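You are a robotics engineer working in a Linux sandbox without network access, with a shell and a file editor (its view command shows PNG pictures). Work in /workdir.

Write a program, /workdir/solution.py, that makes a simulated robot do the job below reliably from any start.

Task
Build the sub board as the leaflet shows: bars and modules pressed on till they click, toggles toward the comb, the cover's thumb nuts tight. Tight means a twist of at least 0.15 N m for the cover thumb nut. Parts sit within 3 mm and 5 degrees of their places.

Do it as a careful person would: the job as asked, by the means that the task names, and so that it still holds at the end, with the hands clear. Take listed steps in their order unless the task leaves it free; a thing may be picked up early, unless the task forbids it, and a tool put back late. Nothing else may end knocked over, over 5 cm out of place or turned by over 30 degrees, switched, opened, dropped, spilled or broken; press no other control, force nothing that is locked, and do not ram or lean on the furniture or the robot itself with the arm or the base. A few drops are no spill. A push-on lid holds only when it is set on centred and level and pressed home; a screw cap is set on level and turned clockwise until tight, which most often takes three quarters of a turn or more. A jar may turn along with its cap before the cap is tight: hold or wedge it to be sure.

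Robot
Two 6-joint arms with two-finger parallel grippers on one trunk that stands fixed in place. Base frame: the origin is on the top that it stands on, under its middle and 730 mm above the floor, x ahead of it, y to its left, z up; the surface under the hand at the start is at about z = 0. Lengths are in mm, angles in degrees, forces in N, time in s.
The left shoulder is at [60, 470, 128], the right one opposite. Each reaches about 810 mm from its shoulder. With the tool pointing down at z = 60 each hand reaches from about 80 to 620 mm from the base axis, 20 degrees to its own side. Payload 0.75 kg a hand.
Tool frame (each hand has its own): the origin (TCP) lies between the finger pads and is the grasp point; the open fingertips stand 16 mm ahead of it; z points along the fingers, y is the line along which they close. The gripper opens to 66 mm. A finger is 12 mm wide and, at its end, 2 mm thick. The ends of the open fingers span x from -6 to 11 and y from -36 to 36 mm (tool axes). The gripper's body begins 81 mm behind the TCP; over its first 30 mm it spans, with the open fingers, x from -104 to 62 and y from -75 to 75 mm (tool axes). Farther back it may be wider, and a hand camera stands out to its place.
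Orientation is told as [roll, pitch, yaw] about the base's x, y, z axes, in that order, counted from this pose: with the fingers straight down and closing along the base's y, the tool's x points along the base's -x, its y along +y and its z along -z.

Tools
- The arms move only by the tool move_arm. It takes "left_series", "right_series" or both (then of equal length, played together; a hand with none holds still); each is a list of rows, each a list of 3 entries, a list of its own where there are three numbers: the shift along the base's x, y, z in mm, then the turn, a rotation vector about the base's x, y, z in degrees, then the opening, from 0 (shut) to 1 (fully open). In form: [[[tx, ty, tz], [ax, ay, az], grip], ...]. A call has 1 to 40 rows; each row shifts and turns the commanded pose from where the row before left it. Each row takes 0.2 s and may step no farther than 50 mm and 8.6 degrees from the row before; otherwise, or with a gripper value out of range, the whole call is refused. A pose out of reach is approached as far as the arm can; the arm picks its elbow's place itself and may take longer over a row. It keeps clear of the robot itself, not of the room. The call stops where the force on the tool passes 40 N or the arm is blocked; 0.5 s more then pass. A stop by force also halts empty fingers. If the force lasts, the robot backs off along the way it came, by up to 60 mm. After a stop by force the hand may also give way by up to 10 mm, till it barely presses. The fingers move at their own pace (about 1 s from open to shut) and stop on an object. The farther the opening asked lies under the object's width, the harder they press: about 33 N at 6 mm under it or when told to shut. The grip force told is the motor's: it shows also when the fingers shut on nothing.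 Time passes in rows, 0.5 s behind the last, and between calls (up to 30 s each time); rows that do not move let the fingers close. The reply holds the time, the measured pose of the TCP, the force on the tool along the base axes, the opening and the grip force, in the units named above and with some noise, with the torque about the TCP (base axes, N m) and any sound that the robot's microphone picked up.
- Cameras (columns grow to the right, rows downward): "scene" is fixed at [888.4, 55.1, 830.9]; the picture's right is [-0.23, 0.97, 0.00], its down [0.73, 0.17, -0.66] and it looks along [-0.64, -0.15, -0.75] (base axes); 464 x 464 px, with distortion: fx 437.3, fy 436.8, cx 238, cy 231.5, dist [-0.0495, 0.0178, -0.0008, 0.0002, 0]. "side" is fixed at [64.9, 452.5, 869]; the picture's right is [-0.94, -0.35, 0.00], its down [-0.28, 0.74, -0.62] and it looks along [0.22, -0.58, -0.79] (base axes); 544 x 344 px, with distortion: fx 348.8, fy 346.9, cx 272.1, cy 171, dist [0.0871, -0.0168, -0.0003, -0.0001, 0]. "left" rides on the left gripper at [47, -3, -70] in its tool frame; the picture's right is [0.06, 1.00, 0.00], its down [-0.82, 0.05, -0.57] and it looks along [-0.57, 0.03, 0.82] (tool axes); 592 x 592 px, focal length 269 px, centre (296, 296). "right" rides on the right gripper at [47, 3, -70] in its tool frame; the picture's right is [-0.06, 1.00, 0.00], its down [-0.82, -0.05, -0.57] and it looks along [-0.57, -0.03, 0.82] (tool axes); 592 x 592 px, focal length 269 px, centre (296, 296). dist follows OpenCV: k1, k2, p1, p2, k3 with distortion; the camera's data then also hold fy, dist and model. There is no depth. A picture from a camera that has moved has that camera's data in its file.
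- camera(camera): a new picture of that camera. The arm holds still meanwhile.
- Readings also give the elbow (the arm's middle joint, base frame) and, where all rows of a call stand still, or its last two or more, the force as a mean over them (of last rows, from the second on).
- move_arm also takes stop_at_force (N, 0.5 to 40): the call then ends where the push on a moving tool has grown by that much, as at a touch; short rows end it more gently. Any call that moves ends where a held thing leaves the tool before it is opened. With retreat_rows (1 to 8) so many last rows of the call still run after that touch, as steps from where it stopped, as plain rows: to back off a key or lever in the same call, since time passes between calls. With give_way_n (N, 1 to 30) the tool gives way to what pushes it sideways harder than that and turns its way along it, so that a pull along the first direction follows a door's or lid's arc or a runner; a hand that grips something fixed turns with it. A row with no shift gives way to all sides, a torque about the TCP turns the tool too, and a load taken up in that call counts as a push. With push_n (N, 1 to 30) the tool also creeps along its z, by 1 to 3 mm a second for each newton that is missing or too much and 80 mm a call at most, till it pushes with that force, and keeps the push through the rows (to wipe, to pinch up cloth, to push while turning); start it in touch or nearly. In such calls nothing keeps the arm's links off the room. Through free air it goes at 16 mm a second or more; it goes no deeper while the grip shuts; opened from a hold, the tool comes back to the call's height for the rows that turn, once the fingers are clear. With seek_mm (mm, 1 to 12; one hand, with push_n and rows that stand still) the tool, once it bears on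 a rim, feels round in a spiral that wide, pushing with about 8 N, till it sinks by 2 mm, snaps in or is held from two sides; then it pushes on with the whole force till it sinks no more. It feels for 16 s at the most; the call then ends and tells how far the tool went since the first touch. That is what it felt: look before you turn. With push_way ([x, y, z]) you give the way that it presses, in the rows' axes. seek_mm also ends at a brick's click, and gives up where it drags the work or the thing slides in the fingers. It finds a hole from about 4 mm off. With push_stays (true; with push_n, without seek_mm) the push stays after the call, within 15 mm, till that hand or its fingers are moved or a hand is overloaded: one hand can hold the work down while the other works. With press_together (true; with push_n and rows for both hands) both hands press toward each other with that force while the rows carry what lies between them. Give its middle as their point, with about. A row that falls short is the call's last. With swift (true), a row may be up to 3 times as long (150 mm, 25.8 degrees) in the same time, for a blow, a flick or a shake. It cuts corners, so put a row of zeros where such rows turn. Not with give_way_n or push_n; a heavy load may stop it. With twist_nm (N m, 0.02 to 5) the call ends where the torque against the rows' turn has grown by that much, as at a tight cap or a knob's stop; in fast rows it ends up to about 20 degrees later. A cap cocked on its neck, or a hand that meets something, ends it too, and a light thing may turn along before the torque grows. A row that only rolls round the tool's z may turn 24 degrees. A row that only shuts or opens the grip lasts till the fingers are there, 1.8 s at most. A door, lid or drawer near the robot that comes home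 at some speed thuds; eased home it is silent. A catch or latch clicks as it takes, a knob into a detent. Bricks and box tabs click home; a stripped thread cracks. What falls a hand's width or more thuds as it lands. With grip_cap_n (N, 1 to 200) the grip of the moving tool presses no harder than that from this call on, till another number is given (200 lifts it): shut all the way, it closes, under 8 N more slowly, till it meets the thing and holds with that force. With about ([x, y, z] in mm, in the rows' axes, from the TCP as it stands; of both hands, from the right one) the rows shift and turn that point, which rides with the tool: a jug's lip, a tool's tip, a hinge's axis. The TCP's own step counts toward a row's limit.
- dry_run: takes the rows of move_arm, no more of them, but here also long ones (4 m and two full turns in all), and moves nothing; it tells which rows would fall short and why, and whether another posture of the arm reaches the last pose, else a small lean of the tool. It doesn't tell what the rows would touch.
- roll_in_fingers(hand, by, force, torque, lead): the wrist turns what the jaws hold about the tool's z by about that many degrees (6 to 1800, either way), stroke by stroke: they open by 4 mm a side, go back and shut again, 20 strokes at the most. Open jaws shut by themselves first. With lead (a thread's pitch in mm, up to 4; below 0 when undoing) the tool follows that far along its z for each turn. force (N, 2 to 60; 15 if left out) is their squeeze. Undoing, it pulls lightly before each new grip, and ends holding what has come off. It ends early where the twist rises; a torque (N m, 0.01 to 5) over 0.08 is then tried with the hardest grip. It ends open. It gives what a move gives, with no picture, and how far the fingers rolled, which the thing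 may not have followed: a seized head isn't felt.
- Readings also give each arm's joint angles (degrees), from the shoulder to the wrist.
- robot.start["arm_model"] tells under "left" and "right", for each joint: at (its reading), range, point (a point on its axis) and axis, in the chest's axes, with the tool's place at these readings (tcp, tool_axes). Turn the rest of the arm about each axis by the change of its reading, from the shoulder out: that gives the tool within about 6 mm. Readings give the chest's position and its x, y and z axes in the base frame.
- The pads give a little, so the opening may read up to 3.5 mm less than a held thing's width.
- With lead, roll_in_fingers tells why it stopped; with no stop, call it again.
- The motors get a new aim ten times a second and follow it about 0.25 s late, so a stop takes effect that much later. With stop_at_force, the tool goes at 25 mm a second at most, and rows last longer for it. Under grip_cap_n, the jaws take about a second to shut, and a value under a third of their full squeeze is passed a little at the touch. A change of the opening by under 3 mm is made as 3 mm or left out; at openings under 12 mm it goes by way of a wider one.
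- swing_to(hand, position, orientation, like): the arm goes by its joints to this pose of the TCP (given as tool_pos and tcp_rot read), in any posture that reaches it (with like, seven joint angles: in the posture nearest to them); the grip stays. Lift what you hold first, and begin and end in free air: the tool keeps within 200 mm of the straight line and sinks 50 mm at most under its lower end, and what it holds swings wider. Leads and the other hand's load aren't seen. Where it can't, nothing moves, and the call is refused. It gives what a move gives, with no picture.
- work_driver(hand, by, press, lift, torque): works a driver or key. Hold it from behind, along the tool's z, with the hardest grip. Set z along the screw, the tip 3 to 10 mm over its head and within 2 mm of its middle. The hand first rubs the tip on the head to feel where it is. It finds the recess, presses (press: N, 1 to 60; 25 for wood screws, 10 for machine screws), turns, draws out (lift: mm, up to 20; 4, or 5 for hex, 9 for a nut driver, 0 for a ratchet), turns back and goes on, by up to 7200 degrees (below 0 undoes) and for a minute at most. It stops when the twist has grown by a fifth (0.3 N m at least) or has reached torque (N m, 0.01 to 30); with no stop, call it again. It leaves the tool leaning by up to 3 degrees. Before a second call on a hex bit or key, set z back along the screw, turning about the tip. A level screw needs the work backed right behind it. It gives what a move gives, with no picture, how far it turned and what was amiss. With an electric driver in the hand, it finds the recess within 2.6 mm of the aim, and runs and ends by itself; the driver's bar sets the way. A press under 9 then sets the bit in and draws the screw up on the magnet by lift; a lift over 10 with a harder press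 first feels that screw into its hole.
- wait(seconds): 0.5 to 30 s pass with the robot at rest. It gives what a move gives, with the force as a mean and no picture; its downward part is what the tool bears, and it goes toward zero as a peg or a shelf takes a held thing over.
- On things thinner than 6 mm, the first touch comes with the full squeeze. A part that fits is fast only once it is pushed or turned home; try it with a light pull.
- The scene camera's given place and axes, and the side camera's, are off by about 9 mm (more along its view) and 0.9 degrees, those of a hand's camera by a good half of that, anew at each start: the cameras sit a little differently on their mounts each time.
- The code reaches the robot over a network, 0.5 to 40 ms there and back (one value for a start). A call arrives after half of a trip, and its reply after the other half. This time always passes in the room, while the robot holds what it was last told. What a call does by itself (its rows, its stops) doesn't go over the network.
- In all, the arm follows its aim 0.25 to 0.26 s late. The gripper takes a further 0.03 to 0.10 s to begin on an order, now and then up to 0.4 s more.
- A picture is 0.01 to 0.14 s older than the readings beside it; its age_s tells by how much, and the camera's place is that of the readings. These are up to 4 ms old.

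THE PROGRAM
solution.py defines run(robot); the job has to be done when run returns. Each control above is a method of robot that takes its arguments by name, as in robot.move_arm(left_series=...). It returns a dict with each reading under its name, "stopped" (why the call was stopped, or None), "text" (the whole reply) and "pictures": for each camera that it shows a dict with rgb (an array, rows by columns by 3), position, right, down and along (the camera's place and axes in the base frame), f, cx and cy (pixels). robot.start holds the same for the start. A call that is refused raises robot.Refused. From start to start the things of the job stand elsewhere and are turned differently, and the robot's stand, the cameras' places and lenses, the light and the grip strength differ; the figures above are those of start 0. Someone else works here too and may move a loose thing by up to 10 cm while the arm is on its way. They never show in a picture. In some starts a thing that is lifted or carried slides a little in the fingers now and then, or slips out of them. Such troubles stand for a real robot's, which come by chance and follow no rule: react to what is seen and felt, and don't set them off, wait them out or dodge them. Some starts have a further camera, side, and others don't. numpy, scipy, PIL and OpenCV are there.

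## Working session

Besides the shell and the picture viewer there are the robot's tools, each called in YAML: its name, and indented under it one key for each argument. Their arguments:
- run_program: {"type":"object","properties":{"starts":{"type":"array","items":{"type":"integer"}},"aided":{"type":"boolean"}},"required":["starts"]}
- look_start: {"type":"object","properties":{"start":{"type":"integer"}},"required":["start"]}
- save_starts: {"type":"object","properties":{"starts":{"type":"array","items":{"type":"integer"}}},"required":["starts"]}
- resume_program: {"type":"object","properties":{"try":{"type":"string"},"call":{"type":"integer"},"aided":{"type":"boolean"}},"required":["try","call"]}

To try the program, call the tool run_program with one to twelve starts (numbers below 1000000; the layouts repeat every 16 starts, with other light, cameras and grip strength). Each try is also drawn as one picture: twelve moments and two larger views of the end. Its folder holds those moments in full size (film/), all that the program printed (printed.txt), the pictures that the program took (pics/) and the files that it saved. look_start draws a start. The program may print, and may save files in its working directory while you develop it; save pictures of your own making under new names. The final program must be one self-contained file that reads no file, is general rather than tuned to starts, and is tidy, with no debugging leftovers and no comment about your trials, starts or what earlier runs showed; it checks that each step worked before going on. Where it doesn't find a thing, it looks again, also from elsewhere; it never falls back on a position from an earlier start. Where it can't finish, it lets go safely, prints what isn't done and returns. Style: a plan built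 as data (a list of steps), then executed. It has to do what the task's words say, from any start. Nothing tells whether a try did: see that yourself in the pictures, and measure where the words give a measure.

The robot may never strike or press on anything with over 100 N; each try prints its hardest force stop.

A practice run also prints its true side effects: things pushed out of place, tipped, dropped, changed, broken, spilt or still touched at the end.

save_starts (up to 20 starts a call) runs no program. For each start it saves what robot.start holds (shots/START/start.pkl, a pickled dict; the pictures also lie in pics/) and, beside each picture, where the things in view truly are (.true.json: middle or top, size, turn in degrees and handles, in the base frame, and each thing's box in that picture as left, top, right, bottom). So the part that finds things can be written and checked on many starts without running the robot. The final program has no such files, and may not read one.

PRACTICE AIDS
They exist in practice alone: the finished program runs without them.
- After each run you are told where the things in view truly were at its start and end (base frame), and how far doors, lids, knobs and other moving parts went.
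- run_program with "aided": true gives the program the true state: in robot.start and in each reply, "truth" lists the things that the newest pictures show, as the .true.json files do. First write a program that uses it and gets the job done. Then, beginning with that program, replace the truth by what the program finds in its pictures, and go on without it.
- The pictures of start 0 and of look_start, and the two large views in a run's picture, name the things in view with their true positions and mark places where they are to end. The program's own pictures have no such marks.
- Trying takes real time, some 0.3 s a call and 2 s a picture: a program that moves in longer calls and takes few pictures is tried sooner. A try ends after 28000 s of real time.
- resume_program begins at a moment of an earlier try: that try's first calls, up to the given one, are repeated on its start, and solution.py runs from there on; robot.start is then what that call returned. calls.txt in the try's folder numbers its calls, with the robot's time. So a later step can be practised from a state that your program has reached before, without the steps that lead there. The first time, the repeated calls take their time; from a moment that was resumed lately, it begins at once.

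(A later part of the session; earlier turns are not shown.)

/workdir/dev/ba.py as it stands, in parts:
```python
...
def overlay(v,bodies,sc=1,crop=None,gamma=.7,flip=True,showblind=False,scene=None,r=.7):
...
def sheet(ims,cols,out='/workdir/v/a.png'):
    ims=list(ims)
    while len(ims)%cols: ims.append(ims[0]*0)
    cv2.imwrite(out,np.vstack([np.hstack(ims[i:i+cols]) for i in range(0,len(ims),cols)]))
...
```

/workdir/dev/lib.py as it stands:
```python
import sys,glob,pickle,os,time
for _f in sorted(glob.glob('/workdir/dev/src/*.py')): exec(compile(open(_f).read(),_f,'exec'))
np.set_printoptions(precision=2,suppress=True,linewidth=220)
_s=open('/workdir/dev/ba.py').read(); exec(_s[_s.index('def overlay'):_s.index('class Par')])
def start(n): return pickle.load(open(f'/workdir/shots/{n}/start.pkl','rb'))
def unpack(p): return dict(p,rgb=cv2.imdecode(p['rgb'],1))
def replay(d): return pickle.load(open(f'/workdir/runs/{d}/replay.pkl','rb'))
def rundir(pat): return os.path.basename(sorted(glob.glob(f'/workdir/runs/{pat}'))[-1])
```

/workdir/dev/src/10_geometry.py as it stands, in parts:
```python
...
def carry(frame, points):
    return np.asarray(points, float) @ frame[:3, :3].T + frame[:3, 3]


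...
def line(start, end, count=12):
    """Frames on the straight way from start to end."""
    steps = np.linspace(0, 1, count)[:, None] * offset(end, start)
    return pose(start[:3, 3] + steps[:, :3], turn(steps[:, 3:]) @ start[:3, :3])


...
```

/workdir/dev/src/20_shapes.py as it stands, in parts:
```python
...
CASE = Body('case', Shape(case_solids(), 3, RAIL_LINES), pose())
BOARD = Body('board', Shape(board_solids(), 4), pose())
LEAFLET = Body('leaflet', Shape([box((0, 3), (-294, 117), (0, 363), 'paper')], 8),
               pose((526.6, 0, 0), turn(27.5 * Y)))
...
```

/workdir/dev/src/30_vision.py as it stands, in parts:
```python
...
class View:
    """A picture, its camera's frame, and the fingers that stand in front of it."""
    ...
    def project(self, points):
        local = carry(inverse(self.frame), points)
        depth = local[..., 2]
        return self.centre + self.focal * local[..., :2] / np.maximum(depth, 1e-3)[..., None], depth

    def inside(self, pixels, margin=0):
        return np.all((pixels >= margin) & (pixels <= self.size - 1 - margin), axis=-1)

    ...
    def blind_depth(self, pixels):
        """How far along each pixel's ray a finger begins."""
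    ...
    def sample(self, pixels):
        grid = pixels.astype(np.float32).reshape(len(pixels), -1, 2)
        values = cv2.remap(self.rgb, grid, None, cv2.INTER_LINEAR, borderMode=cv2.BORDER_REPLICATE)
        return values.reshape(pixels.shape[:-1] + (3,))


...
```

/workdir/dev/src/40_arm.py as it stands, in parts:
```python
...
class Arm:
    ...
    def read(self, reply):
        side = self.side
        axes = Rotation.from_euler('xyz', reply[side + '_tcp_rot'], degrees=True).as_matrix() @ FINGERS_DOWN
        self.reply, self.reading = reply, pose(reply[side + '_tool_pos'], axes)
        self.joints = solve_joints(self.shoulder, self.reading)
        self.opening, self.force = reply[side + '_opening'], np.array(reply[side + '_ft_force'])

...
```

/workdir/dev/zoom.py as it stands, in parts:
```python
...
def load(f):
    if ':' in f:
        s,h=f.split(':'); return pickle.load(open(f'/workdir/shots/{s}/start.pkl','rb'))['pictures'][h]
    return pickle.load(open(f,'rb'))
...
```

run_program:
  starts: [116,117,118,119,120,121,122,123,124,125,126,127]
  aided: true

```text
start 116: the program ran to its end; ended at 28 s after 21 calls; force stops 0; side effects: none; picture: runs/012_start116/film.png
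truly, at the start (base frame, mm): comb busbar middle [426.0, -113.0, 30.0], turned -90.0 degrees; cable entry middle [126.0, -358.0, 12.0], turned 158.0 degrees; cable entry middle [234.0, -241.0, 27.0], turned 175.0 degrees; cable entry middle [226.0, -498.0, 27.0], turned -48.0 degrees; sub board cover middle [408.0, -373.0, 43.0], turned -90.0 degrees; main switch middle [526.0, 196.0, 28.0], turned 0.0 degrees; earth leakage breaker middle [408.0, 112.0, 55.0], turned -90.0 degrees; twenty five amp breaker middle [263.0, 152.0, 55.0], turned -90.0 degrees; twenty amp breaker middle [263.0, 277.0, 55.0], turned -90.0 degrees; twenty amp breaker middle [263.0, 87.0, 55.0], turned -90.0 degrees; ten amp breaker middle [408.0, 272.0, 55.0], turned -90.0 degrees; six amp breaker middle [263.0, 215.0, 55.0], turned -90.0 degrees; blank module middle [448.0, 37.0, 51.0], turned -90.0 degrees; earth bar middle [471.0, -197.0, 22.0], turned 171.0 degrees; neutral bar middle [473.0, -114.0, 22.0], turned -94.0 degrees; cover thumb nut middle [136.0, -309.0, 9.0], turned 89.0 degrees
truly, at the end (base frame, mm): comb busbar middle [426.0, -113.0, 30.0], turned -90.0 degrees; cable entry middle [126.0, -358.0, 12.0], turned 158.0 degrees; cable entry middle [234.0, -241.0, 27.0], turned 175.0 degrees; cable entry middle [226.0, -498.0, 27.0], turned -48.0 degrees; sub board cover middle [408.0, -373.0, 43.0], turned -90.0 degrees; main switch middle [526.0, 196.0, 28.0], turned 0.0 degrees; earth leakage breaker middle [408.0, 112.0, 55.0], turned -90.0 degrees; twenty five amp breaker middle [263.0, 152.0, 55.0], turned -90.0 degrees; twenty amp breaker middle [263.0, 277.0, 55.0], turned -90.0 degrees; twenty amp breaker middle [263.0, 87.0, 55.0], turned -90.0 degrees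; ten amp breaker middle [408.0, 272.0, 55.0], turned -90.0 degrees; six amp breaker middle [263.0, 215.0, 55.0], turned -90.0 degrees; blank module middle [448.0, 37.0, 51.0], turned -90.0 degrees; earth bar middle [471.0, -197.0, 22.0], turned 171.0 degrees; neutral bar middle [473.0, -114.0, 22.0], turned -94.0 degrees; cover thumb nut middle [136.0, -309.0, 9.0], turned 89.0 degrees

start 117: the program ran to its end; ended at 28 s after 21 calls; force stops 0; side effects: none; picture: runs/012_start117/film.png
truly, at the start (base frame, mm): comb busbar middle [427.0, -113.0, 30.0], turned -90.0 degrees; cable entry middle [269.0, -310.0, 27.0], turned -157.0 degrees; cable entry middle [148.0, -289.0, 12.0], turned -178.0 degrees; cable entry middle [165.0, -386.0, 12.0], turned 105.0 degrees; sub board cover middle [433.0, -410.0, 43.0], turned 179.0 degrees; main switch middle [487.0, 202.0, 33.0], turned -1.0 degrees; earth leakage breaker middle [408.0, 112.0, 55.0], turned -90.0 degrees; twenty five amp breaker middle [263.0, 152.0, 55.0], turned -90.0 degrees; twenty amp breaker middle [263.0, 277.0, 55.0], turned -90.0 degrees; twenty amp breaker middle [263.0, 87.0, 55.0], turned -90.0 degrees; ten amp breaker middle [408.0, 272.0, 55.0], turned -90.0 degrees; six amp breaker middle [263.0, 215.0, 55.0], turned -90.0 degrees; blank module middle [448.0, 37.0, 51.0], turned -90.0 degrees; earth bar middle [351.0, -286.0, 22.0], turned -16.0 degrees; neutral bar middle [442.0, -280.0, 22.0], turned -2.0 degrees; cover thumb nut middle [220.0, -247.0, 24.0], turned 176.0 degrees
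truly, at the end (base frame, mm): comb busbar middle [427.0, -113.0, 30.0], turned -90.0 degrees; cable entry middle [269.0, -310.0, 27.0], turned -157.0 degrees; cable entry middle [148.0, -289.0, 12.0], turned -178.0 degrees; cable entry middle [165.0, -386.0, 12.0], turned 105.0 degrees; sub board cover middle [433.0, -410.0, 43.0], turned 179.0 degrees; main switch middle [487.0, 202.0, 33.0], turned -1.0 degrees; earth leakage breaker middle [408.0, 112.0, 55.0], turned -90.0 degrees; twenty five amp breaker middle [263.0, 152.0, 55.0], turned -90.0 degrees; twenty amp breaker middle [263.0, 277.0, 55.0], turned -90.0 degrees; twenty amp breaker middle [263.0, 87.0, 55.0], turned -90.0 degrees; ten amp breaker middle [408.0, 272.0, 55.0], turned -90.0 degrees; six amp breaker middle [263.0, 215.0, 55.0], turned -90.0 degrees; blank module middle [448.0, 37.0, 51.0], turned -90.0 degrees; earth bar middle [351.0, -286.0, 22.0], turned -16.0 degrees; neutral bar middle [442.0, -280.0, 22.0], turned -2.0 degrees; cover thumb nut middle [220.0, -247.0, 24.0], turned 176.0 degrees

start 118: the program ran to its end; ended at 29 s after 22 calls; force stops 0; side effects: none; picture: runs/012_start118/film.png
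truly, at the start (base frame, mm): comb busbar middle [465.0, -110.0, 22.0], turned -86.0 degrees; cable entry middle [152.0, -198.0, 12.0], turned -130.0 degrees; cable entry middle [162.0, -268.0, 12.0], turned -86.0 degrees; cable entry middle [198.0, -408.0, 27.0], turned -52.0 degrees; sub board cover middle [444.0, -428.0, 43.0], turned -3.0 degrees; main switch middle [475.0, 185.0, 33.0], turned 53.0 degrees; earth leakage breaker middle [408.0, 112.0, 55.0], turned -90.0 degrees; twenty five amp breaker middle [263.0, 152.0, 55.0], turned -90.0 degrees; twenty amp breaker middle [263.0, 277.0, 55.0], turned -90.0 degrees; twenty amp breaker middle [263.0, 87.0, 55.0], turned -90.0 degrees; ten amp breaker middle [408.0, 272.0, 55.0], turned -90.0 degrees; six amp breaker middle [263.0, 215.0, 55.0], turned -90.0 degrees; blank module middle [448.0, 37.0, 51.0], turned -90.0 degrees; earth bar middle [441.0, -208.0, 22.0], turned -31.0 degrees; neutral bar middle [472.0, -13.0, 22.0], turned 33.0 degrees; cover thumb nut middle [274.0, -271.0, 24.0], turned 4.0 degrees
truly, at the end (base frame, mm): comb busbar middle [465.0, -110.0, 22.0], turned -86.0 degrees; cable entry middle [152.0, -198.0, 12.0], turned -130.0 degrees; cable entry middle [162.0, -268.0, 12.0], turned -86.0 degrees; cable entry middle [198.0, -408.0, 27.0], turned -52.0 degrees; sub board cover middle [444.0, -428.0, 43.0], turned -3.0 degrees; main switch middle [475.0, 185.0, 33.0], turned 53.0 degrees; earth leakage breaker middle [408.0, 112.0, 55.0], turned -90.0 degrees; twenty five amp breaker middle [263.0, 152.0, 55.0], turned -90.0 degrees; twenty amp breaker middle [263.0, 277.0, 55.0], turned -90.0 degrees; twenty amp breaker middle [263.0, 87.0, 55.0], turned -90.0 degrees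; ten amp breaker middle [408.0, 272.0, 55.0], turned -90.0 degrees; six amp breaker middle [263.0, 215.0, 55.0], turned -90.0 degrees; blank module middle [448.0, 37.0, 51.0], turned -90.0 degrees; earth bar middle [441.0, -208.0, 22.0], turned -31.0 degrees; neutral bar middle [472.0, -13.0, 22.0], turned 33.0 degrees; cover thumb nut middle [274.0, -271.0, 24.0], turned 4.0 degrees

start 119: the program ran to its end; ended at 30 s after 22 calls; force stops 0; side effects: none; picture: runs/012_start119/film.png
truly, at the start (base frame, mm): comb busbar middle [427.0, -113.0, 30.0], turned -90.0 degrees; cable entry middle [153.0, -161.0, 12.0], turned -73.0 degrees; cable entry middle [149.0, -305.0, 12.0], turned 61.0 degrees; cable entry middle [173.0, -404.0, 20.0], turned 7.0 degrees; sub board cover middle [408.0, -373.0, 43.0], turned -90.0 degrees; main switch middle [408.0, 197.0, 55.0], turned -90.0 degrees; earth leakage breaker middle [479.0, 111.0, 33.0], turned 34.0 degrees; twenty five amp breaker middle [263.0, 152.0, 55.0], turned -90.0 degrees; twenty amp breaker middle [263.0, 277.0, 55.0], turned -90.0 degrees; twenty amp breaker middle [263.0, 87.0, 55.0], turned -90.0 degrees; ten amp breaker middle [408.0, 272.0, 55.0], turned -90.0 degrees; six amp breaker middle [263.0, 215.0, 55.0], turned -90.0 degrees; blank module middle [448.0, 37.0, 51.0], turned -90.0 degrees; earth bar middle [460.0, -192.0, 22.0], turned -92.0 degrees; neutral bar middle [502.0, -22.0, 22.0], turned -87.0 degrees; cover thumb nut middle [243.0, -305.0, 24.0], turned 92.0 degrees
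truly, at the end (base frame, mm): comb busbar middle [427.0, -113.0, 30.0], turned -90.0 degrees; cable entry middle [153.0, -161.0, 12.0], turned -73.0 degrees; cable entry middle [149.0, -305.0, 12.0], turned 61.0 degrees; cable entry middle [173.0, -404.0, 20.0], turned 7.0 degrees; sub board cover middle [408.0, -373.0, 43.0], turned -90.0 degrees; main switch middle [408.0, 197.0, 55.0], turned -90.0 degrees; earth leakage breaker middle [479.0, 111.0, 33.0], turned 34.0 degrees; twenty five amp breaker middle [263.0, 152.0, 55.0], turned -90.0 degrees; twenty amp breaker middle [263.0, 277.0, 55.0], turned -90.0 degrees; twenty amp breaker middle [263.0, 87.0, 55.0], turned -90.0 degrees; ten amp breaker middle [408.0, 272.0, 55.0], turned -90.0 degrees; six amp breaker middle [263.0, 215.0, 55.0], turned -90.0 degrees; blank module middle [448.0, 37.0, 51.0], turned -90.0 degrees; earth bar middle [460.0, -192.0, 22.0], turned -92.0 degrees; neutral bar middle [502.0, -22.0, 22.0], turned -87.0 degrees; cover thumb nut middle [243.0, -305.0, 24.0], turned 92.0 degrees

start 120: the program ran to its end; ended at 30 s after 22 calls; force stops 0; side effects: none; picture: runs/012_start120/film.png
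truly, at the start (base frame, mm): comb busbar middle [426.0, -113.0, 30.0], turned -90.0 degrees; cable entry middle [151.0, -260.0, 12.0], turned -13.0 degrees; cable entry middle [199.0, -272.0, 27.0], turned -65.0 degrees; cable entry middle [196.0, -493.0, 27.0], turned 1.0 degrees; sub board cover middle [394.0, -363.0, 43.0], turned 89.0 degrees; main switch middle [408.0, 197.0, 55.0], turned -90.0 degrees; earth leakage breaker middle [408.0, 112.0, 55.0], turned -90.0 degrees; twenty five amp breaker middle [263.0, 152.0, 55.0], turned -90.0 degrees; twenty amp breaker middle [263.0, 277.0, 55.0], turned -90.0 degrees; twenty amp breaker middle [263.0, 87.0, 55.0], turned -90.0 degrees; ten amp breaker middle [408.0, 272.0, 55.0], turned -90.0 degrees; six amp breaker middle [263.0, 215.0, 55.0], turned -90.0 degrees; blank module middle [448.0, 37.0, 51.0], turned -90.0 degrees; earth bar middle [483.0, -156.0, 28.0], turned -90.0 degrees; neutral bar middle [483.0, -70.0, 28.0], turned -90.0 degrees; cover thumb nut middle [155.0, -150.0, 9.0], turned -148.0 degrees
truly, at the end (base frame, mm): comb busbar middle [426.0, -113.0, 30.0], turned -90.0 degrees; cable entry middle [151.0, -260.0, 12.0], turned -13.0 degrees; cable entry middle [199.0, -272.0, 27.0], turned -65.0 degrees; cable entry middle [196.0, -493.0, 27.0], turned 1.0 degrees; sub board cover middle [394.0, -363.0, 43.0], turned 89.0 degrees; main switch middle [408.0, 197.0, 55.0], turned -90.0 degrees; earth leakage breaker middle [408.0, 112.0, 55.0], turned -90.0 degrees; twenty five amp breaker middle [263.0, 152.0, 55.0], turned -90.0 degrees; twenty amp breaker middle [263.0, 277.0, 55.0], turned -90.0 degrees; twenty amp breaker middle [263.0, 87.0, 55.0], turned -90.0 degrees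; ten amp breaker middle [408.0, 272.0, 55.0], turned -90.0 degrees; six amp breaker middle [263.0, 215.0, 55.0], turned -90.0 degrees; blank module middle [448.0, 37.0, 51.0], turned -90.0 degrees; earth bar middle [483.0, -156.0, 28.0], turned -90.0 degrees; neutral bar middle [483.0, -70.0, 28.0], turned -90.0 degrees; cover thumb nut middle [155.0, -150.0, 9.0], turned -148.0 degrees

start 121: the program ran to its end; ended at 30 s after 22 calls; force stops 0; side effects: none; picture: runs/012_start121/film.png
truly, at the start (base frame, mm): comb busbar middle [427.0, -113.0, 30.0], turned -90.0 degrees; cable entry middle [158.0, -272.0, 12.0], turned 57.0 degrees; cable entry middle [165.0, -361.0, 6.0], turned 115.0 degrees; cable entry middle [264.0, -449.0, 27.0], turned -34.0 degrees; sub board cover middle [441.0, -431.0, 41.0], turned 179.0 degrees; main switch middle [492.0, 185.0, 33.0], turned -11.0 degrees; earth leakage breaker middle [408.0, 112.0, 55.0], turned -90.0 degrees; twenty five amp breaker middle [263.0, 152.0, 55.0], turned -90.0 degrees; twenty amp breaker middle [263.0, 277.0, 55.0], turned -90.0 degrees; twenty amp breaker middle [263.0, 87.0, 55.0], turned -90.0 degrees; ten amp breaker middle [408.0, 272.0, 55.0], turned -90.0 degrees; six amp breaker middle [263.0, 215.0, 55.0], turned -90.0 degrees; blank module middle [448.0, 37.0, 51.0], turned -90.0 degrees; earth bar middle [442.0, -287.0, 22.0], turned -35.0 degrees; neutral bar middle [449.0, -20.0, 22.0], turned 148.0 degrees; cover thumb nut middle [221.0, -271.0, 24.0], turned 127.0 degrees
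truly, at the end (base frame, mm): comb busbar middle [427.0, -113.0, 30.0], turned -90.0 degrees; cable entry middle [158.0, -272.0, 12.0], turned 57.0 degrees; cable entry middle [165.0, -361.0, 6.0], turned 115.0 degrees; cable entry middle [264.0, -449.0, 27.0], turned -34.0 degrees; sub board cover middle [441.0, -431.0, 41.0], turned 179.0 degrees; main switch middle [492.0, 185.0, 33.0], turned -11.0 degrees; earth leakage breaker middle [408.0, 112.0, 55.0], turned -90.0 degrees; twenty five amp breaker middle [263.0, 152.0, 55.0], turned -90.0 degrees; twenty amp breaker middle [263.0, 277.0, 55.0], turned -90.0 degrees; twenty amp breaker middle [263.0, 87.0, 55.0], turned -90.0 degrees; ten amp breaker middle [408.0, 272.0, 55.0], turned -90.0 degrees; six amp breaker middle [263.0, 215.0, 55.0], turned -90.0 degrees; blank module middle [448.0, 37.0, 51.0], turned -90.0 degrees; earth bar middle [442.0, -287.0, 22.0], turned -35.0 degrees; neutral bar middle [449.0, -20.0, 22.0], turned 148.0 degrees; cover thumb nut middle [221.0, -271.0, 24.0], turned 127.0 degrees

start 122: the program ran to its end; ended at 30 s after 22 calls; force stops 0; side effects: none; picture: runs/012_start122/film.png
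truly, at the start (base frame, mm): comb busbar middle [426.0, -130.0, 22.0], turned 97.0 degrees; cable entry middle [127.0, -164.0, 12.0], turned 62.0 degrees; cable entry middle [132.0, -330.0, 12.0], turned -137.0 degrees; cable entry middle [228.0, -435.0, 27.0], turned -144.0 degrees; sub board cover middle [408.0, -323.0, 43.0], turned -90.0 degrees; main switch middle [339.0, 212.0, 55.0], turned 0.0 degrees; earth leakage breaker middle [474.0, 163.0, 33.0], turned 83.0 degrees; twenty five amp breaker middle [263.0, 202.0, 55.0], turned -90.0 degrees; twenty amp breaker middle [263.0, 327.0, 55.0], turned -90.0 degrees; twenty amp breaker middle [263.0, 137.0, 55.0], turned -90.0 degrees; ten amp breaker middle [408.0, 322.0, 55.0], turned -90.0 degrees; six amp breaker middle [263.0, 265.0, 55.0], turned -90.0 degrees; blank module middle [448.0, 87.0, 51.0], turned -90.0 degrees; earth bar middle [483.0, -106.0, 28.0], turned -90.0 degrees; neutral bar middle [417.0, -16.0, 22.0], turned -115.0 degrees; cover thumb nut middle [163.0, -249.0, 9.0], turned 10.0 degrees
truly, at the end (base frame, mm): comb busbar middle [426.0, -130.0, 22.0], turned 97.0 degrees; cable entry middle [127.0, -164.0, 12.0], turned 62.0 degrees; cable entry middle [132.0, -330.0, 12.0], turned -137.0 degrees; cable entry middle [228.0, -435.0, 27.0], turned -144.0 degrees; sub board cover middle [408.0, -323.0, 43.0], turned -90.0 degrees; main switch middle [339.0, 212.0, 55.0], turned 0.0 degrees; earth leakage breaker middle [474.0, 163.0, 33.0], turned 83.0 degrees; twenty five amp breaker middle [263.0, 202.0, 55.0], turned -90.0 degrees; twenty amp breaker middle [263.0, 327.0, 55.0], turned -90.0 degrees; twenty amp breaker middle [263.0, 137.0, 55.0], turned -90.0 degrees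; ten amp breaker middle [408.0, 322.0, 55.0], turned -90.0 degrees; six amp breaker middle [263.0, 265.0, 55.0], turned -90.0 degrees; blank module middle [448.0, 87.0, 51.0], turned -90.0 degrees; earth bar middle [483.0, -106.0, 28.0], turned -90.0 degrees; neutral bar middle [417.0, -16.0, 22.0], turned -115.0 degrees; cover thumb nut middle [163.0, -249.0, 9.0], turned 10.0 degrees

start 123: the program ran to its end; ended at 30 s after 22 calls; force stops 0; side effects: none; picture: runs/012_start123/film.png
truly, at the start (base frame, mm): comb busbar middle [427.0, -63.0, 30.0], turned -90.0 degrees; cable entry middle [161.0, -294.0, 6.0], turned -104.0 degrees; cable entry middle [233.0, -475.0, 20.0], turned 85.0 degrees; cable entry middle [190.0, -398.0, 27.0], turned -123.0 degrees; sub board cover middle [408.0, -323.0, 43.0], turned -90.0 degrees; main switch middle [502.0, 242.0, 33.0], turned 5.0 degrees; earth leakage breaker middle [408.0, 162.0, 55.0], turned -90.0 degrees; twenty five amp breaker middle [263.0, 202.0, 55.0], turned -90.0 degrees; twenty amp breaker middle [263.0, 327.0, 55.0], turned -90.0 degrees; twenty amp breaker middle [263.0, 137.0, 55.0], turned -90.0 degrees; ten amp breaker middle [408.0, 322.0, 55.0], turned -90.0 degrees; six amp breaker middle [263.0, 265.0, 55.0], turned -90.0 degrees; blank module middle [448.0, 87.0, 51.0], turned -90.0 degrees; earth bar middle [490.0, -43.0, 22.0], turned 85.0 degrees; neutral bar middle [462.0, 49.0, 22.0], turned 5.0 degrees; cover thumb nut middle [261.0, -205.0, 24.0], turned -28.0 degrees
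truly, at the end (base frame, mm): comb busbar middle [427.0, -63.0, 30.0], turned -90.0 degrees; cable entry middle [161.0, -294.0, 6.0], turned -104.0 degrees; cable entry middle [233.0, -475.0, 20.0], turned 85.0 degrees; cable entry middle [190.0, -398.0, 27.0], turned -123.0 degrees; sub board cover middle [408.0, -323.0, 43.0], turned -90.0 degrees; main switch middle [502.0, 242.0, 33.0], turned 5.0 degrees; earth leakage breaker middle [408.0, 162.0, 55.0], turned -90.0 degrees; twenty five amp breaker middle [263.0, 202.0, 55.0], turned -90.0 degrees; twenty amp breaker middle [263.0, 327.0, 55.0], turned -90.0 degrees; twenty amp breaker middle [263.0, 137.0, 55.0], turned -90.0 degrees; ten amp breaker middle [408.0, 322.0, 55.0], turned -90.0 degrees; six amp breaker middle [263.0, 265.0, 55.0], turned -90.0 degrees; blank module middle [448.0, 87.0, 51.0], turned -90.0 degrees; earth bar middle [490.0, -43.0, 22.0], turned 85.0 degrees; neutral bar middle [462.0, 49.0, 22.0], turned 5.0 degrees; cover thumb nut middle [261.0, -205.0, 24.0], turned -28.0 degrees

start 124: the program ran to its end; ended at 29 s after 22 calls; force stops 0; side effects: none; picture: runs/012_start124/film.png
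truly, at the start (base frame, mm): comb busbar middle [412.0, -69.0, 22.0], turned 91.0 degrees; cable entry middle [220.0, -248.0, 27.0], turned -127.0 degrees; cable entry middle [286.0, -383.0, 27.0], turned -29.0 degrees; cable entry middle [238.0, -403.0, 27.0], turned -67.0 degrees; sub board cover middle [463.0, -438.0, 40.0], turned -168.0 degrees; main switch middle [408.0, 197.0, 55.0], turned -90.0 degrees; earth leakage breaker middle [408.0, 112.0, 55.0], turned -90.0 degrees; twenty five amp breaker middle [263.0, 152.0, 55.0], turned -90.0 degrees; twenty amp breaker middle [263.0, 277.0, 55.0], turned -90.0 degrees; twenty amp breaker middle [263.0, 87.0, 55.0], turned -90.0 degrees; ten amp breaker middle [408.0, 272.0, 55.0], turned -90.0 degrees; six amp breaker middle [263.0, 215.0, 55.0], turned -90.0 degrees; blank module middle [448.0, 37.0, 51.0], turned -90.0 degrees; earth bar middle [483.0, -156.0, 28.0], turned -90.0 degrees; neutral bar middle [440.0, -274.0, 22.0], turned -22.0 degrees; cover thumb nut middle [141.0, -358.0, 9.0], turned -73.0 degrees
truly, at the end (base frame, mm): comb busbar middle [412.0, -69.0, 22.0], turned 91.0 degrees; cable entry middle [220.0, -248.0, 27.0], turned -127.0 degrees; cable entry middle [286.0, -383.0, 27.0], turned -29.0 degrees; cable entry middle [238.0, -403.0, 27.0], turned -67.0 degrees; sub board cover middle [463.0, -438.0, 40.0], turned -168.0 degrees; main switch middle [408.0, 197.0, 55.0], turned -90.0 degrees; earth leakage breaker middle [408.0, 112.0, 55.0], turned -90.0 degrees; twenty five amp breaker middle [263.0, 152.0, 55.0], turned -90.0 degrees; twenty amp breaker middle [263.0, 277.0, 55.0], turned -90.0 degrees; twenty amp breaker middle [263.0, 87.0, 55.0], turned -90.0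 degrees; ten amp breaker middle [408.0, 272.0, 55.0], turned -90.0 degrees; six amp breaker middle [263.0, 215.0, 55.0], turned -90.0 degrees; blank module middle [448.0, 37.0, 51.0], turned -90.0 degrees; earth bar middle [483.0, -156.0, 28.0], turned -90.0 degrees; neutral bar middle [440.0, -274.0, 22.0], turned -22.0 degrees; cover thumb nut middle [141.0, -358.0, 9.0], turned -73.0 degrees

start 125: the program ran to its end; ended at 27 s after 21 calls; force stops 0; side effects: none; picture: runs/012_start125/film.png
truly, at the start (base frame, mm): comb busbar middle [413.0, -103.0, 23.0], turned 102.0 degrees; cable entry middle [142.0, -302.0, 12.0], turned 63.0 degrees; cable entry middle [159.0, -174.0, 12.0], turned 11.0 degrees; cable entry middle [231.0, -336.0, 27.0], turned -147.0 degrees; sub board cover middle [408.0, -323.0, 43.0], turned -90.0 degrees; main switch middle [408.0, 247.0, 55.0], turned -90.0 degrees; earth leakage breaker middle [408.0, 162.0, 55.0], turned -90.0 degrees; twenty five amp breaker middle [263.0, 202.0, 55.0], turned -90.0 degrees; twenty amp breaker middle [263.0, 327.0, 55.0], turned -90.0 degrees; twenty amp breaker middle [263.0, 137.0, 55.0], turned -90.0 degrees; ten amp breaker middle [408.0, 322.0, 55.0], turned -90.0 degrees; six amp breaker middle [263.0, 265.0, 55.0], turned -90.0 degrees; blank module middle [448.0, 87.0, 51.0], turned -90.0 degrees; earth bar middle [485.0, -127.0, 22.0], turned 99.0 degrees; neutral bar middle [483.0, -32.0, 22.0], turned 66.0 degrees; cover thumb nut middle [283.0, -204.0, 24.0], turned 175.0 degrees
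truly, at the end (base frame, mm): comb busbar middle [413.0, -103.0, 23.0], turned 102.0 degrees; cable entry middle [142.0, -302.0, 12.0], turned 63.0 degrees; cable entry middle [159.0, -174.0, 12.0], turned 11.0 degrees; cable entry middle [231.0, -336.0, 27.0], turned -147.0 degrees; sub board cover middle [408.0, -323.0, 43.0], turned -90.0 degrees; main switch middle [408.0, 247.0, 55.0], turned -90.0 degrees; earth leakage breaker middle [408.0, 162.0, 55.0], turned -90.0 degrees; twenty five amp breaker middle [263.0, 202.0, 55.0], turned -90.0 degrees; twenty amp breaker middle [263.0, 327.0, 55.0], turned -90.0 degrees; twenty amp breaker middle [263.0, 137.0, 55.0], turned -90.0 degrees; ten amp breaker middle [408.0, 322.0, 55.0], turned -90.0 degrees; six amp breaker middle [263.0, 265.0, 55.0], turned -90.0 degrees; blank module middle [448.0, 87.0, 51.0], turned -90.0 degrees; earth bar middle [485.0, -127.0, 22.0], turned 99.0 degrees; neutral bar middle [483.0, -32.0, 22.0], turned 66.0 degrees; cover thumb nut middle [283.0, -204.0, 24.0], turned 175.0 degrees

start 126: the program ran to its end; ended at 29 s after 21 calls; force stops 0; side effects: none; picture: runs/012_start126/film.png
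truly, at the start (base frame, mm): comb busbar middle [426.0, -113.0, 30.0], turned -90.0 degrees; cable entry middle [141.0, -162.0, 12.0], turned -82.0 degrees; cable entry middle [245.0, -344.0, 27.0], turned -49.0 degrees; cable entry middle [192.0, -485.0, 27.0], turned 67.0 degrees; sub board cover middle [460.0, -424.0, 43.0], turned 175.0 degrees; main switch middle [408.0, 197.0, 55.0], turned -90.0 degrees; earth leakage breaker middle [408.0, 112.0, 55.0], turned -90.0 degrees; twenty five amp breaker middle [263.0, 152.0, 55.0], turned -90.0 degrees; twenty amp breaker middle [263.0, 277.0, 55.0], turned -90.0 degrees; twenty amp breaker middle [263.0, 87.0, 55.0], turned -90.0 degrees; ten amp breaker middle [408.0, 272.0, 55.0], turned -90.0 degrees; six amp breaker middle [263.0, 215.0, 55.0], turned -90.0 degrees; blank module middle [448.0, 37.0, 51.0], turned -90.0 degrees; earth bar middle [483.0, -156.0, 28.0], turned -90.0 degrees; neutral bar middle [452.0, -33.0, 22.0], turned 11.0 degrees; cover thumb nut middle [153.0, -375.0, 9.0], turned 12.0 degrees
truly, at the end (base frame, mm): comb busbar middle [426.0, -113.0, 30.0], turned -90.0 degrees; cable entry middle [141.0, -162.0, 12.0], turned -82.0 degrees; cable entry middle [245.0, -344.0, 27.0], turned -49.0 degrees; cable entry middle [192.0, -485.0, 27.0], turned 67.0 degrees; sub board cover middle [460.0, -424.0, 43.0], turned 175.0 degrees; main switch middle [408.0, 197.0, 55.0], turned -90.0 degrees; earth leakage breaker middle [408.0, 112.0, 55.0], turned -90.0 degrees; twenty five amp breaker middle [263.0, 152.0, 55.0], turned -90.0 degrees; twenty amp breaker middle [263.0, 277.0, 55.0], turned -90.0 degrees; twenty amp breaker middle [263.0, 87.0, 55.0], turned -90.0 degrees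; ten amp breaker middle [408.0, 272.0, 55.0], turned -90.0 degrees; six amp breaker middle [263.0, 215.0, 55.0], turned -90.0 degrees; blank module middle [448.0, 37.0, 51.0], turned -90.0 degrees; earth bar middle [483.0, -156.0, 28.0], turned -90.0 degrees; neutral bar middle [452.0, -33.0, 22.0], turned 11.0 degrees; cover thumb nut middle [153.0, -375.0, 9.0], turned 12.0 degrees

start 127: the program ran to its end; ended at 28 s after 21 calls; force stops 0; side effects: none; picture: runs/012_start127/film.png
truly, at the start (base frame, mm): comb busbar middle [426.0, -113.0, 30.0], turned -90.0 degrees; cable entry middle [155.0, -316.0, 12.0], turned 91.0 degrees; cable entry middle [158.0, -180.0, 12.0], turned -96.0 degrees; cable entry middle [187.0, -385.0, 27.0], turned -56.0 degrees; sub board cover middle [408.0, -373.0, 43.0], turned -90.0 degrees; main switch middle [476.0, 184.0, 33.0], turned 15.0 degrees; earth leakage breaker middle [408.0, 112.0, 55.0], turned -90.0 degrees; twenty five amp breaker middle [263.0, 152.0, 55.0], turned -90.0 degrees; twenty amp breaker middle [263.0, 277.0, 55.0], turned -90.0 degrees; twenty amp breaker middle [263.0, 87.0, 55.0], turned -90.0 degrees; ten amp breaker middle [408.0, 272.0, 55.0], turned -90.0 degrees; six amp breaker middle [263.0, 215.0, 55.0], turned -90.0 degrees; blank module middle [448.0, 37.0, 51.0], turned -90.0 degrees; earth bar middle [483.0, -156.0, 28.0], turned -90.0 degrees; neutral bar middle [438.0, -11.0, 22.0], turned 176.0 degrees; cover thumb nut middle [203.0, -530.0, 12.0], turned -6.0 degrees
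truly, at the end (base frame, mm): comb busbar middle [426.0, -113.0, 30.0], turned -90.0 degrees; cable entry middle [155.0, -316.0, 12.0], turned 91.0 degrees; cable entry middle [158.0, -180.0, 12.0], turned -96.0 degrees; cable entry middle [187.0, -385.0, 27.0], turned -56.0 degrees; sub board cover middle [408.0, -373.0, 43.0], turned -90.0 degrees; main switch middle [476.0, 184.0, 33.0], turned 15.0 degrees; earth leakage breaker middle [408.0, 112.0, 55.0], turned -90.0 degrees; twenty five amp breaker middle [263.0, 152.0, 55.0], turned -90.0 degrees; twenty amp breaker middle [263.0, 277.0, 55.0], turned -90.0 degrees; twenty amp breaker middle [263.0, 87.0, 55.0], turned -90.0 degrees; ten amp breaker middle [408.0, 272.0, 55.0], turned -90.0 degrees; six amp breaker middle [263.0, 215.0, 55.0], turned -90.0 degrees; blank module middle [448.0, 37.0, 51.0], turned -90.0 degrees; earth bar middle [483.0, -156.0, 28.0], turned -90.0 degrees; neutral bar middle [438.0, -11.0, 22.0], turned 176.0 degrees; cover thumb nut middle [203.0, -530.0, 12.0], turned -6.0 degrees
```

```bash
cd /workdir/runs; for d in 012_*; do echo $d $(grep -E "mount|True|False|no view" $d/log.txt | awk '{ if ($2 ~ /mount/) printf "m%s ",$3; else printf "%s%s ", substr($3,1,1),$4}'); done
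```

```text
012_start116 m0.85 m0.86 T0.69 T0.73 T0.62 m0.83 m0.83 T0.71 T0.82 T0.66 T0.76 T0.72
012_start117 m0.87 m0.87 T0.72 T0.74 T0.62 m0.84 m0.86 T0.68 T0.80 T0.68 T0.75 T0.71
012_start118 m0.85 m0.83 T0.60 T0.66 T0.58 m0.87 m0.87 T0.73 T0.81 T0.70 T0.69 T0.70
012_start119 m0.79 m0.81 T0.62 T0.69 T0.58 m0.88 m0.88 T0.71 T0.72 T0.65 T0.72 T0.71
012_start120 m0.81 m0.82 T0.67 T0.73 T0.75 m0.84 m0.86 T0.73 T0.83 T0.72 T0.73 T0.71
012_start121 m0.76 m0.78 T0.61 T0.66 T0.58 m0.80 m0.86 T0.71 T0.82 T0.68 T0.67 T0.71
012_start122 m0.91 m0.89 T0.66 T0.72 T0.49 m0.81 m0.84 T0.68 T0.72 T0.71 T0.73 T0.69
012_start123 m0.75 m0.78 T0.60 T0.66 T0.58 m0.83 m0.83 T0.75 T0.80 T0.64 T0.69 T0.67
012_start124 m0.49 m0.87 T0.75 T0.79 T0.81 m0.72 m0.78 T0.65 T0.78 T0.68 T0.68 T0.69
012_start125 m0.82 m0.84 T0.74 T0.78 T0.77 m0.82 m0.81 T0.63 T0.76 T0.67 T0.65 T0.65
012_start126 m0.94 m0.90 T0.75 T0.78 T0.80 m0.83 m0.85 T0.70 T0.82 T0.68 T0.72 T0.70
012_start127 m0.85 m0.84 T0.66 T0.72 T0.61 m0.86 m0.86 T0.68 T0.79 T0.64 T0.71 T0.65
```

```bash
cd /workdir/dev; cat >> lib.py <<'E'
def survey(n):
    """views of layout n"""
    d=rundir(f'01[12]_start{112+n}'); R=replay(d); out,base,mounts,bases=pickle.load(open(f'/workdir/runs/{d}/views.pkl','rb')); vs=[]
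    for side,i,frame,bl,loc,j in out:
        v=View(unpack(R[i][2]['pictures'][side]),frame,bl); v.side=side; v.name=f'{n}{side[0]}{len(vs)}'; v.located=loc; vs.append(v)
    return vs,bases,R
E
cat > t4.py <<'E'
exec(open('lib.py').read())
ims=[]
for n in range(16):
    vs,bases,R=survey(n)
    Yg,Zg=np.meshgrid(np.arange(170,-350,-1.6),np.arange(240,0,-1.6))
    P=carry(LEAFLET.frame,np.c_[0*Yg.ravel(),Yg.ravel(),Zg.ravel()]); im=np.zeros((Yg.size,3)); done=np.zeros(Yg.size,bool)
    for v in (vs[4],vs[3],vs[0],vs[2],vs[5]):
        p,dp=v.project(P); ok=v.inside(p,1)&(dp>0)&~done; ok[ok]=~np.isfinite(v.blind_depth(p[ok]))
        im[ok]=v.sample(p.reshape(Yg.shape+(2,))).reshape(-1,3)[ok]; done|=ok
    im=(255*(im.reshape(Yg.shape+(3,))/255)**.8).astype(np.uint8)[:,:,::-1].copy()
    for y in (117,-294): cv2.line(im,(int((170-y)/1.6),0),(int((170-y)/1.6),150),(0,0,255),1)
    cv2.putText(im,str(n),(3,14),0,.5,(0,255,255),1); ims.append(im)
sheet(ims,4)
E
python3 t4.py
```

```text
(no output)
```

View /workdir/v/a.png

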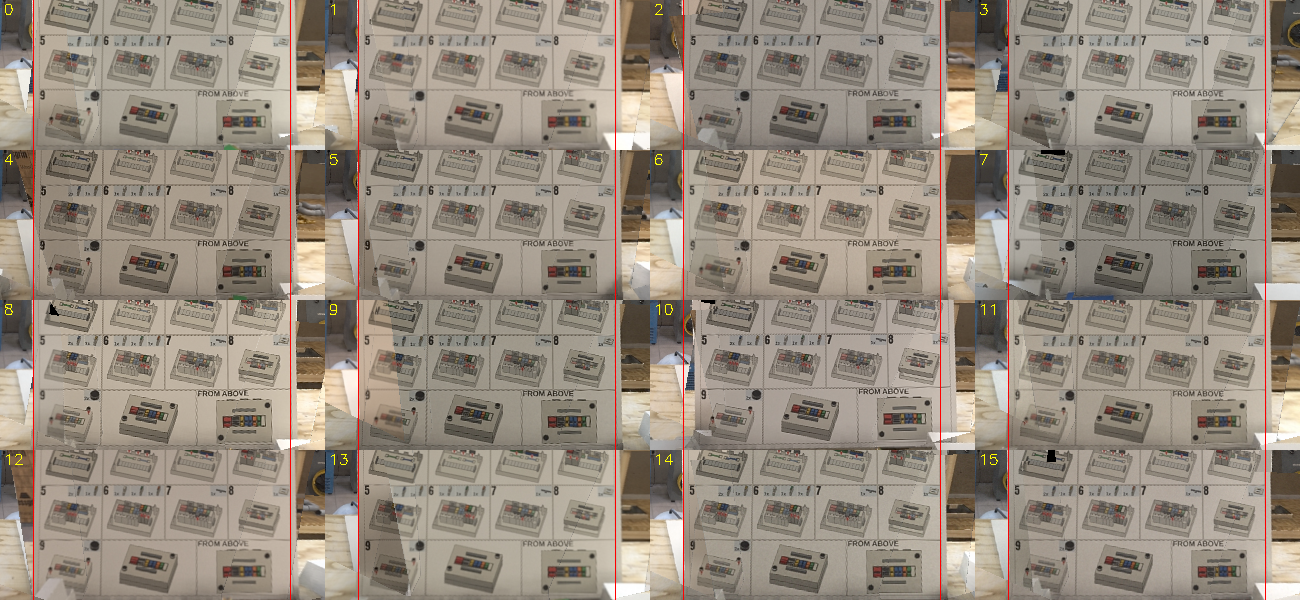

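```bash
cd /workdir/dev; cat > t4.py <<'E'
exec(open('lib.py').read())
ims=[]
for n in range(16):
    vs,bases,R=survey(n)
    Yg,Zg=np.meshgrid(np.arange(-160,-290,-.55),np.arange(90,5,-.55))
    P=carry(LEAFLET.frame,np.c_[0*Yg.ravel(),Yg.ravel(),Zg.ravel()]); im=np.zeros((Yg.size,3)); done=np.zeros(Yg.size,bool)
    for v in (vs[4],vs[3],vs[5]):
        p,dp=v.project(P); ok=v.inside(p,1)&(dp>0)&~done; ok[ok]=~np.isfinite(v.blind_depth(p[ok]))
        im[ok]=v.sample(p.reshape(Yg.shape+(2,))).reshape(-1,3)[ok]; done|=ok
    im=(255*(im.reshape(Yg.shape+(3,))/255)**.7).astype(np.uint8)[:,:,::-1].copy()
    cv2.putText(im,str(n),(3,14),0,.5,(0,255,255),1); ims.append(im)
sheet(ims,4)
ims=[]
for n in (0,2,5,10,12,15):
    vs,bases,R=survey(n); ims.append(overlay(vs[-1],[CASE,BOARD,LEAFLET],1,flip=False,r=.4))
print([i.shape for i in ims]); 
sheet([cv2.resize(i,(464,464)) for i in ims],3,'/workdir/v/b.png')
E
python3 t4.py
```

```text
[(464, 464, 3), (464, 464, 3), (464, 464, 3), (464, 464, 3), (464, 464, 3), (464, 464, 3)]
```

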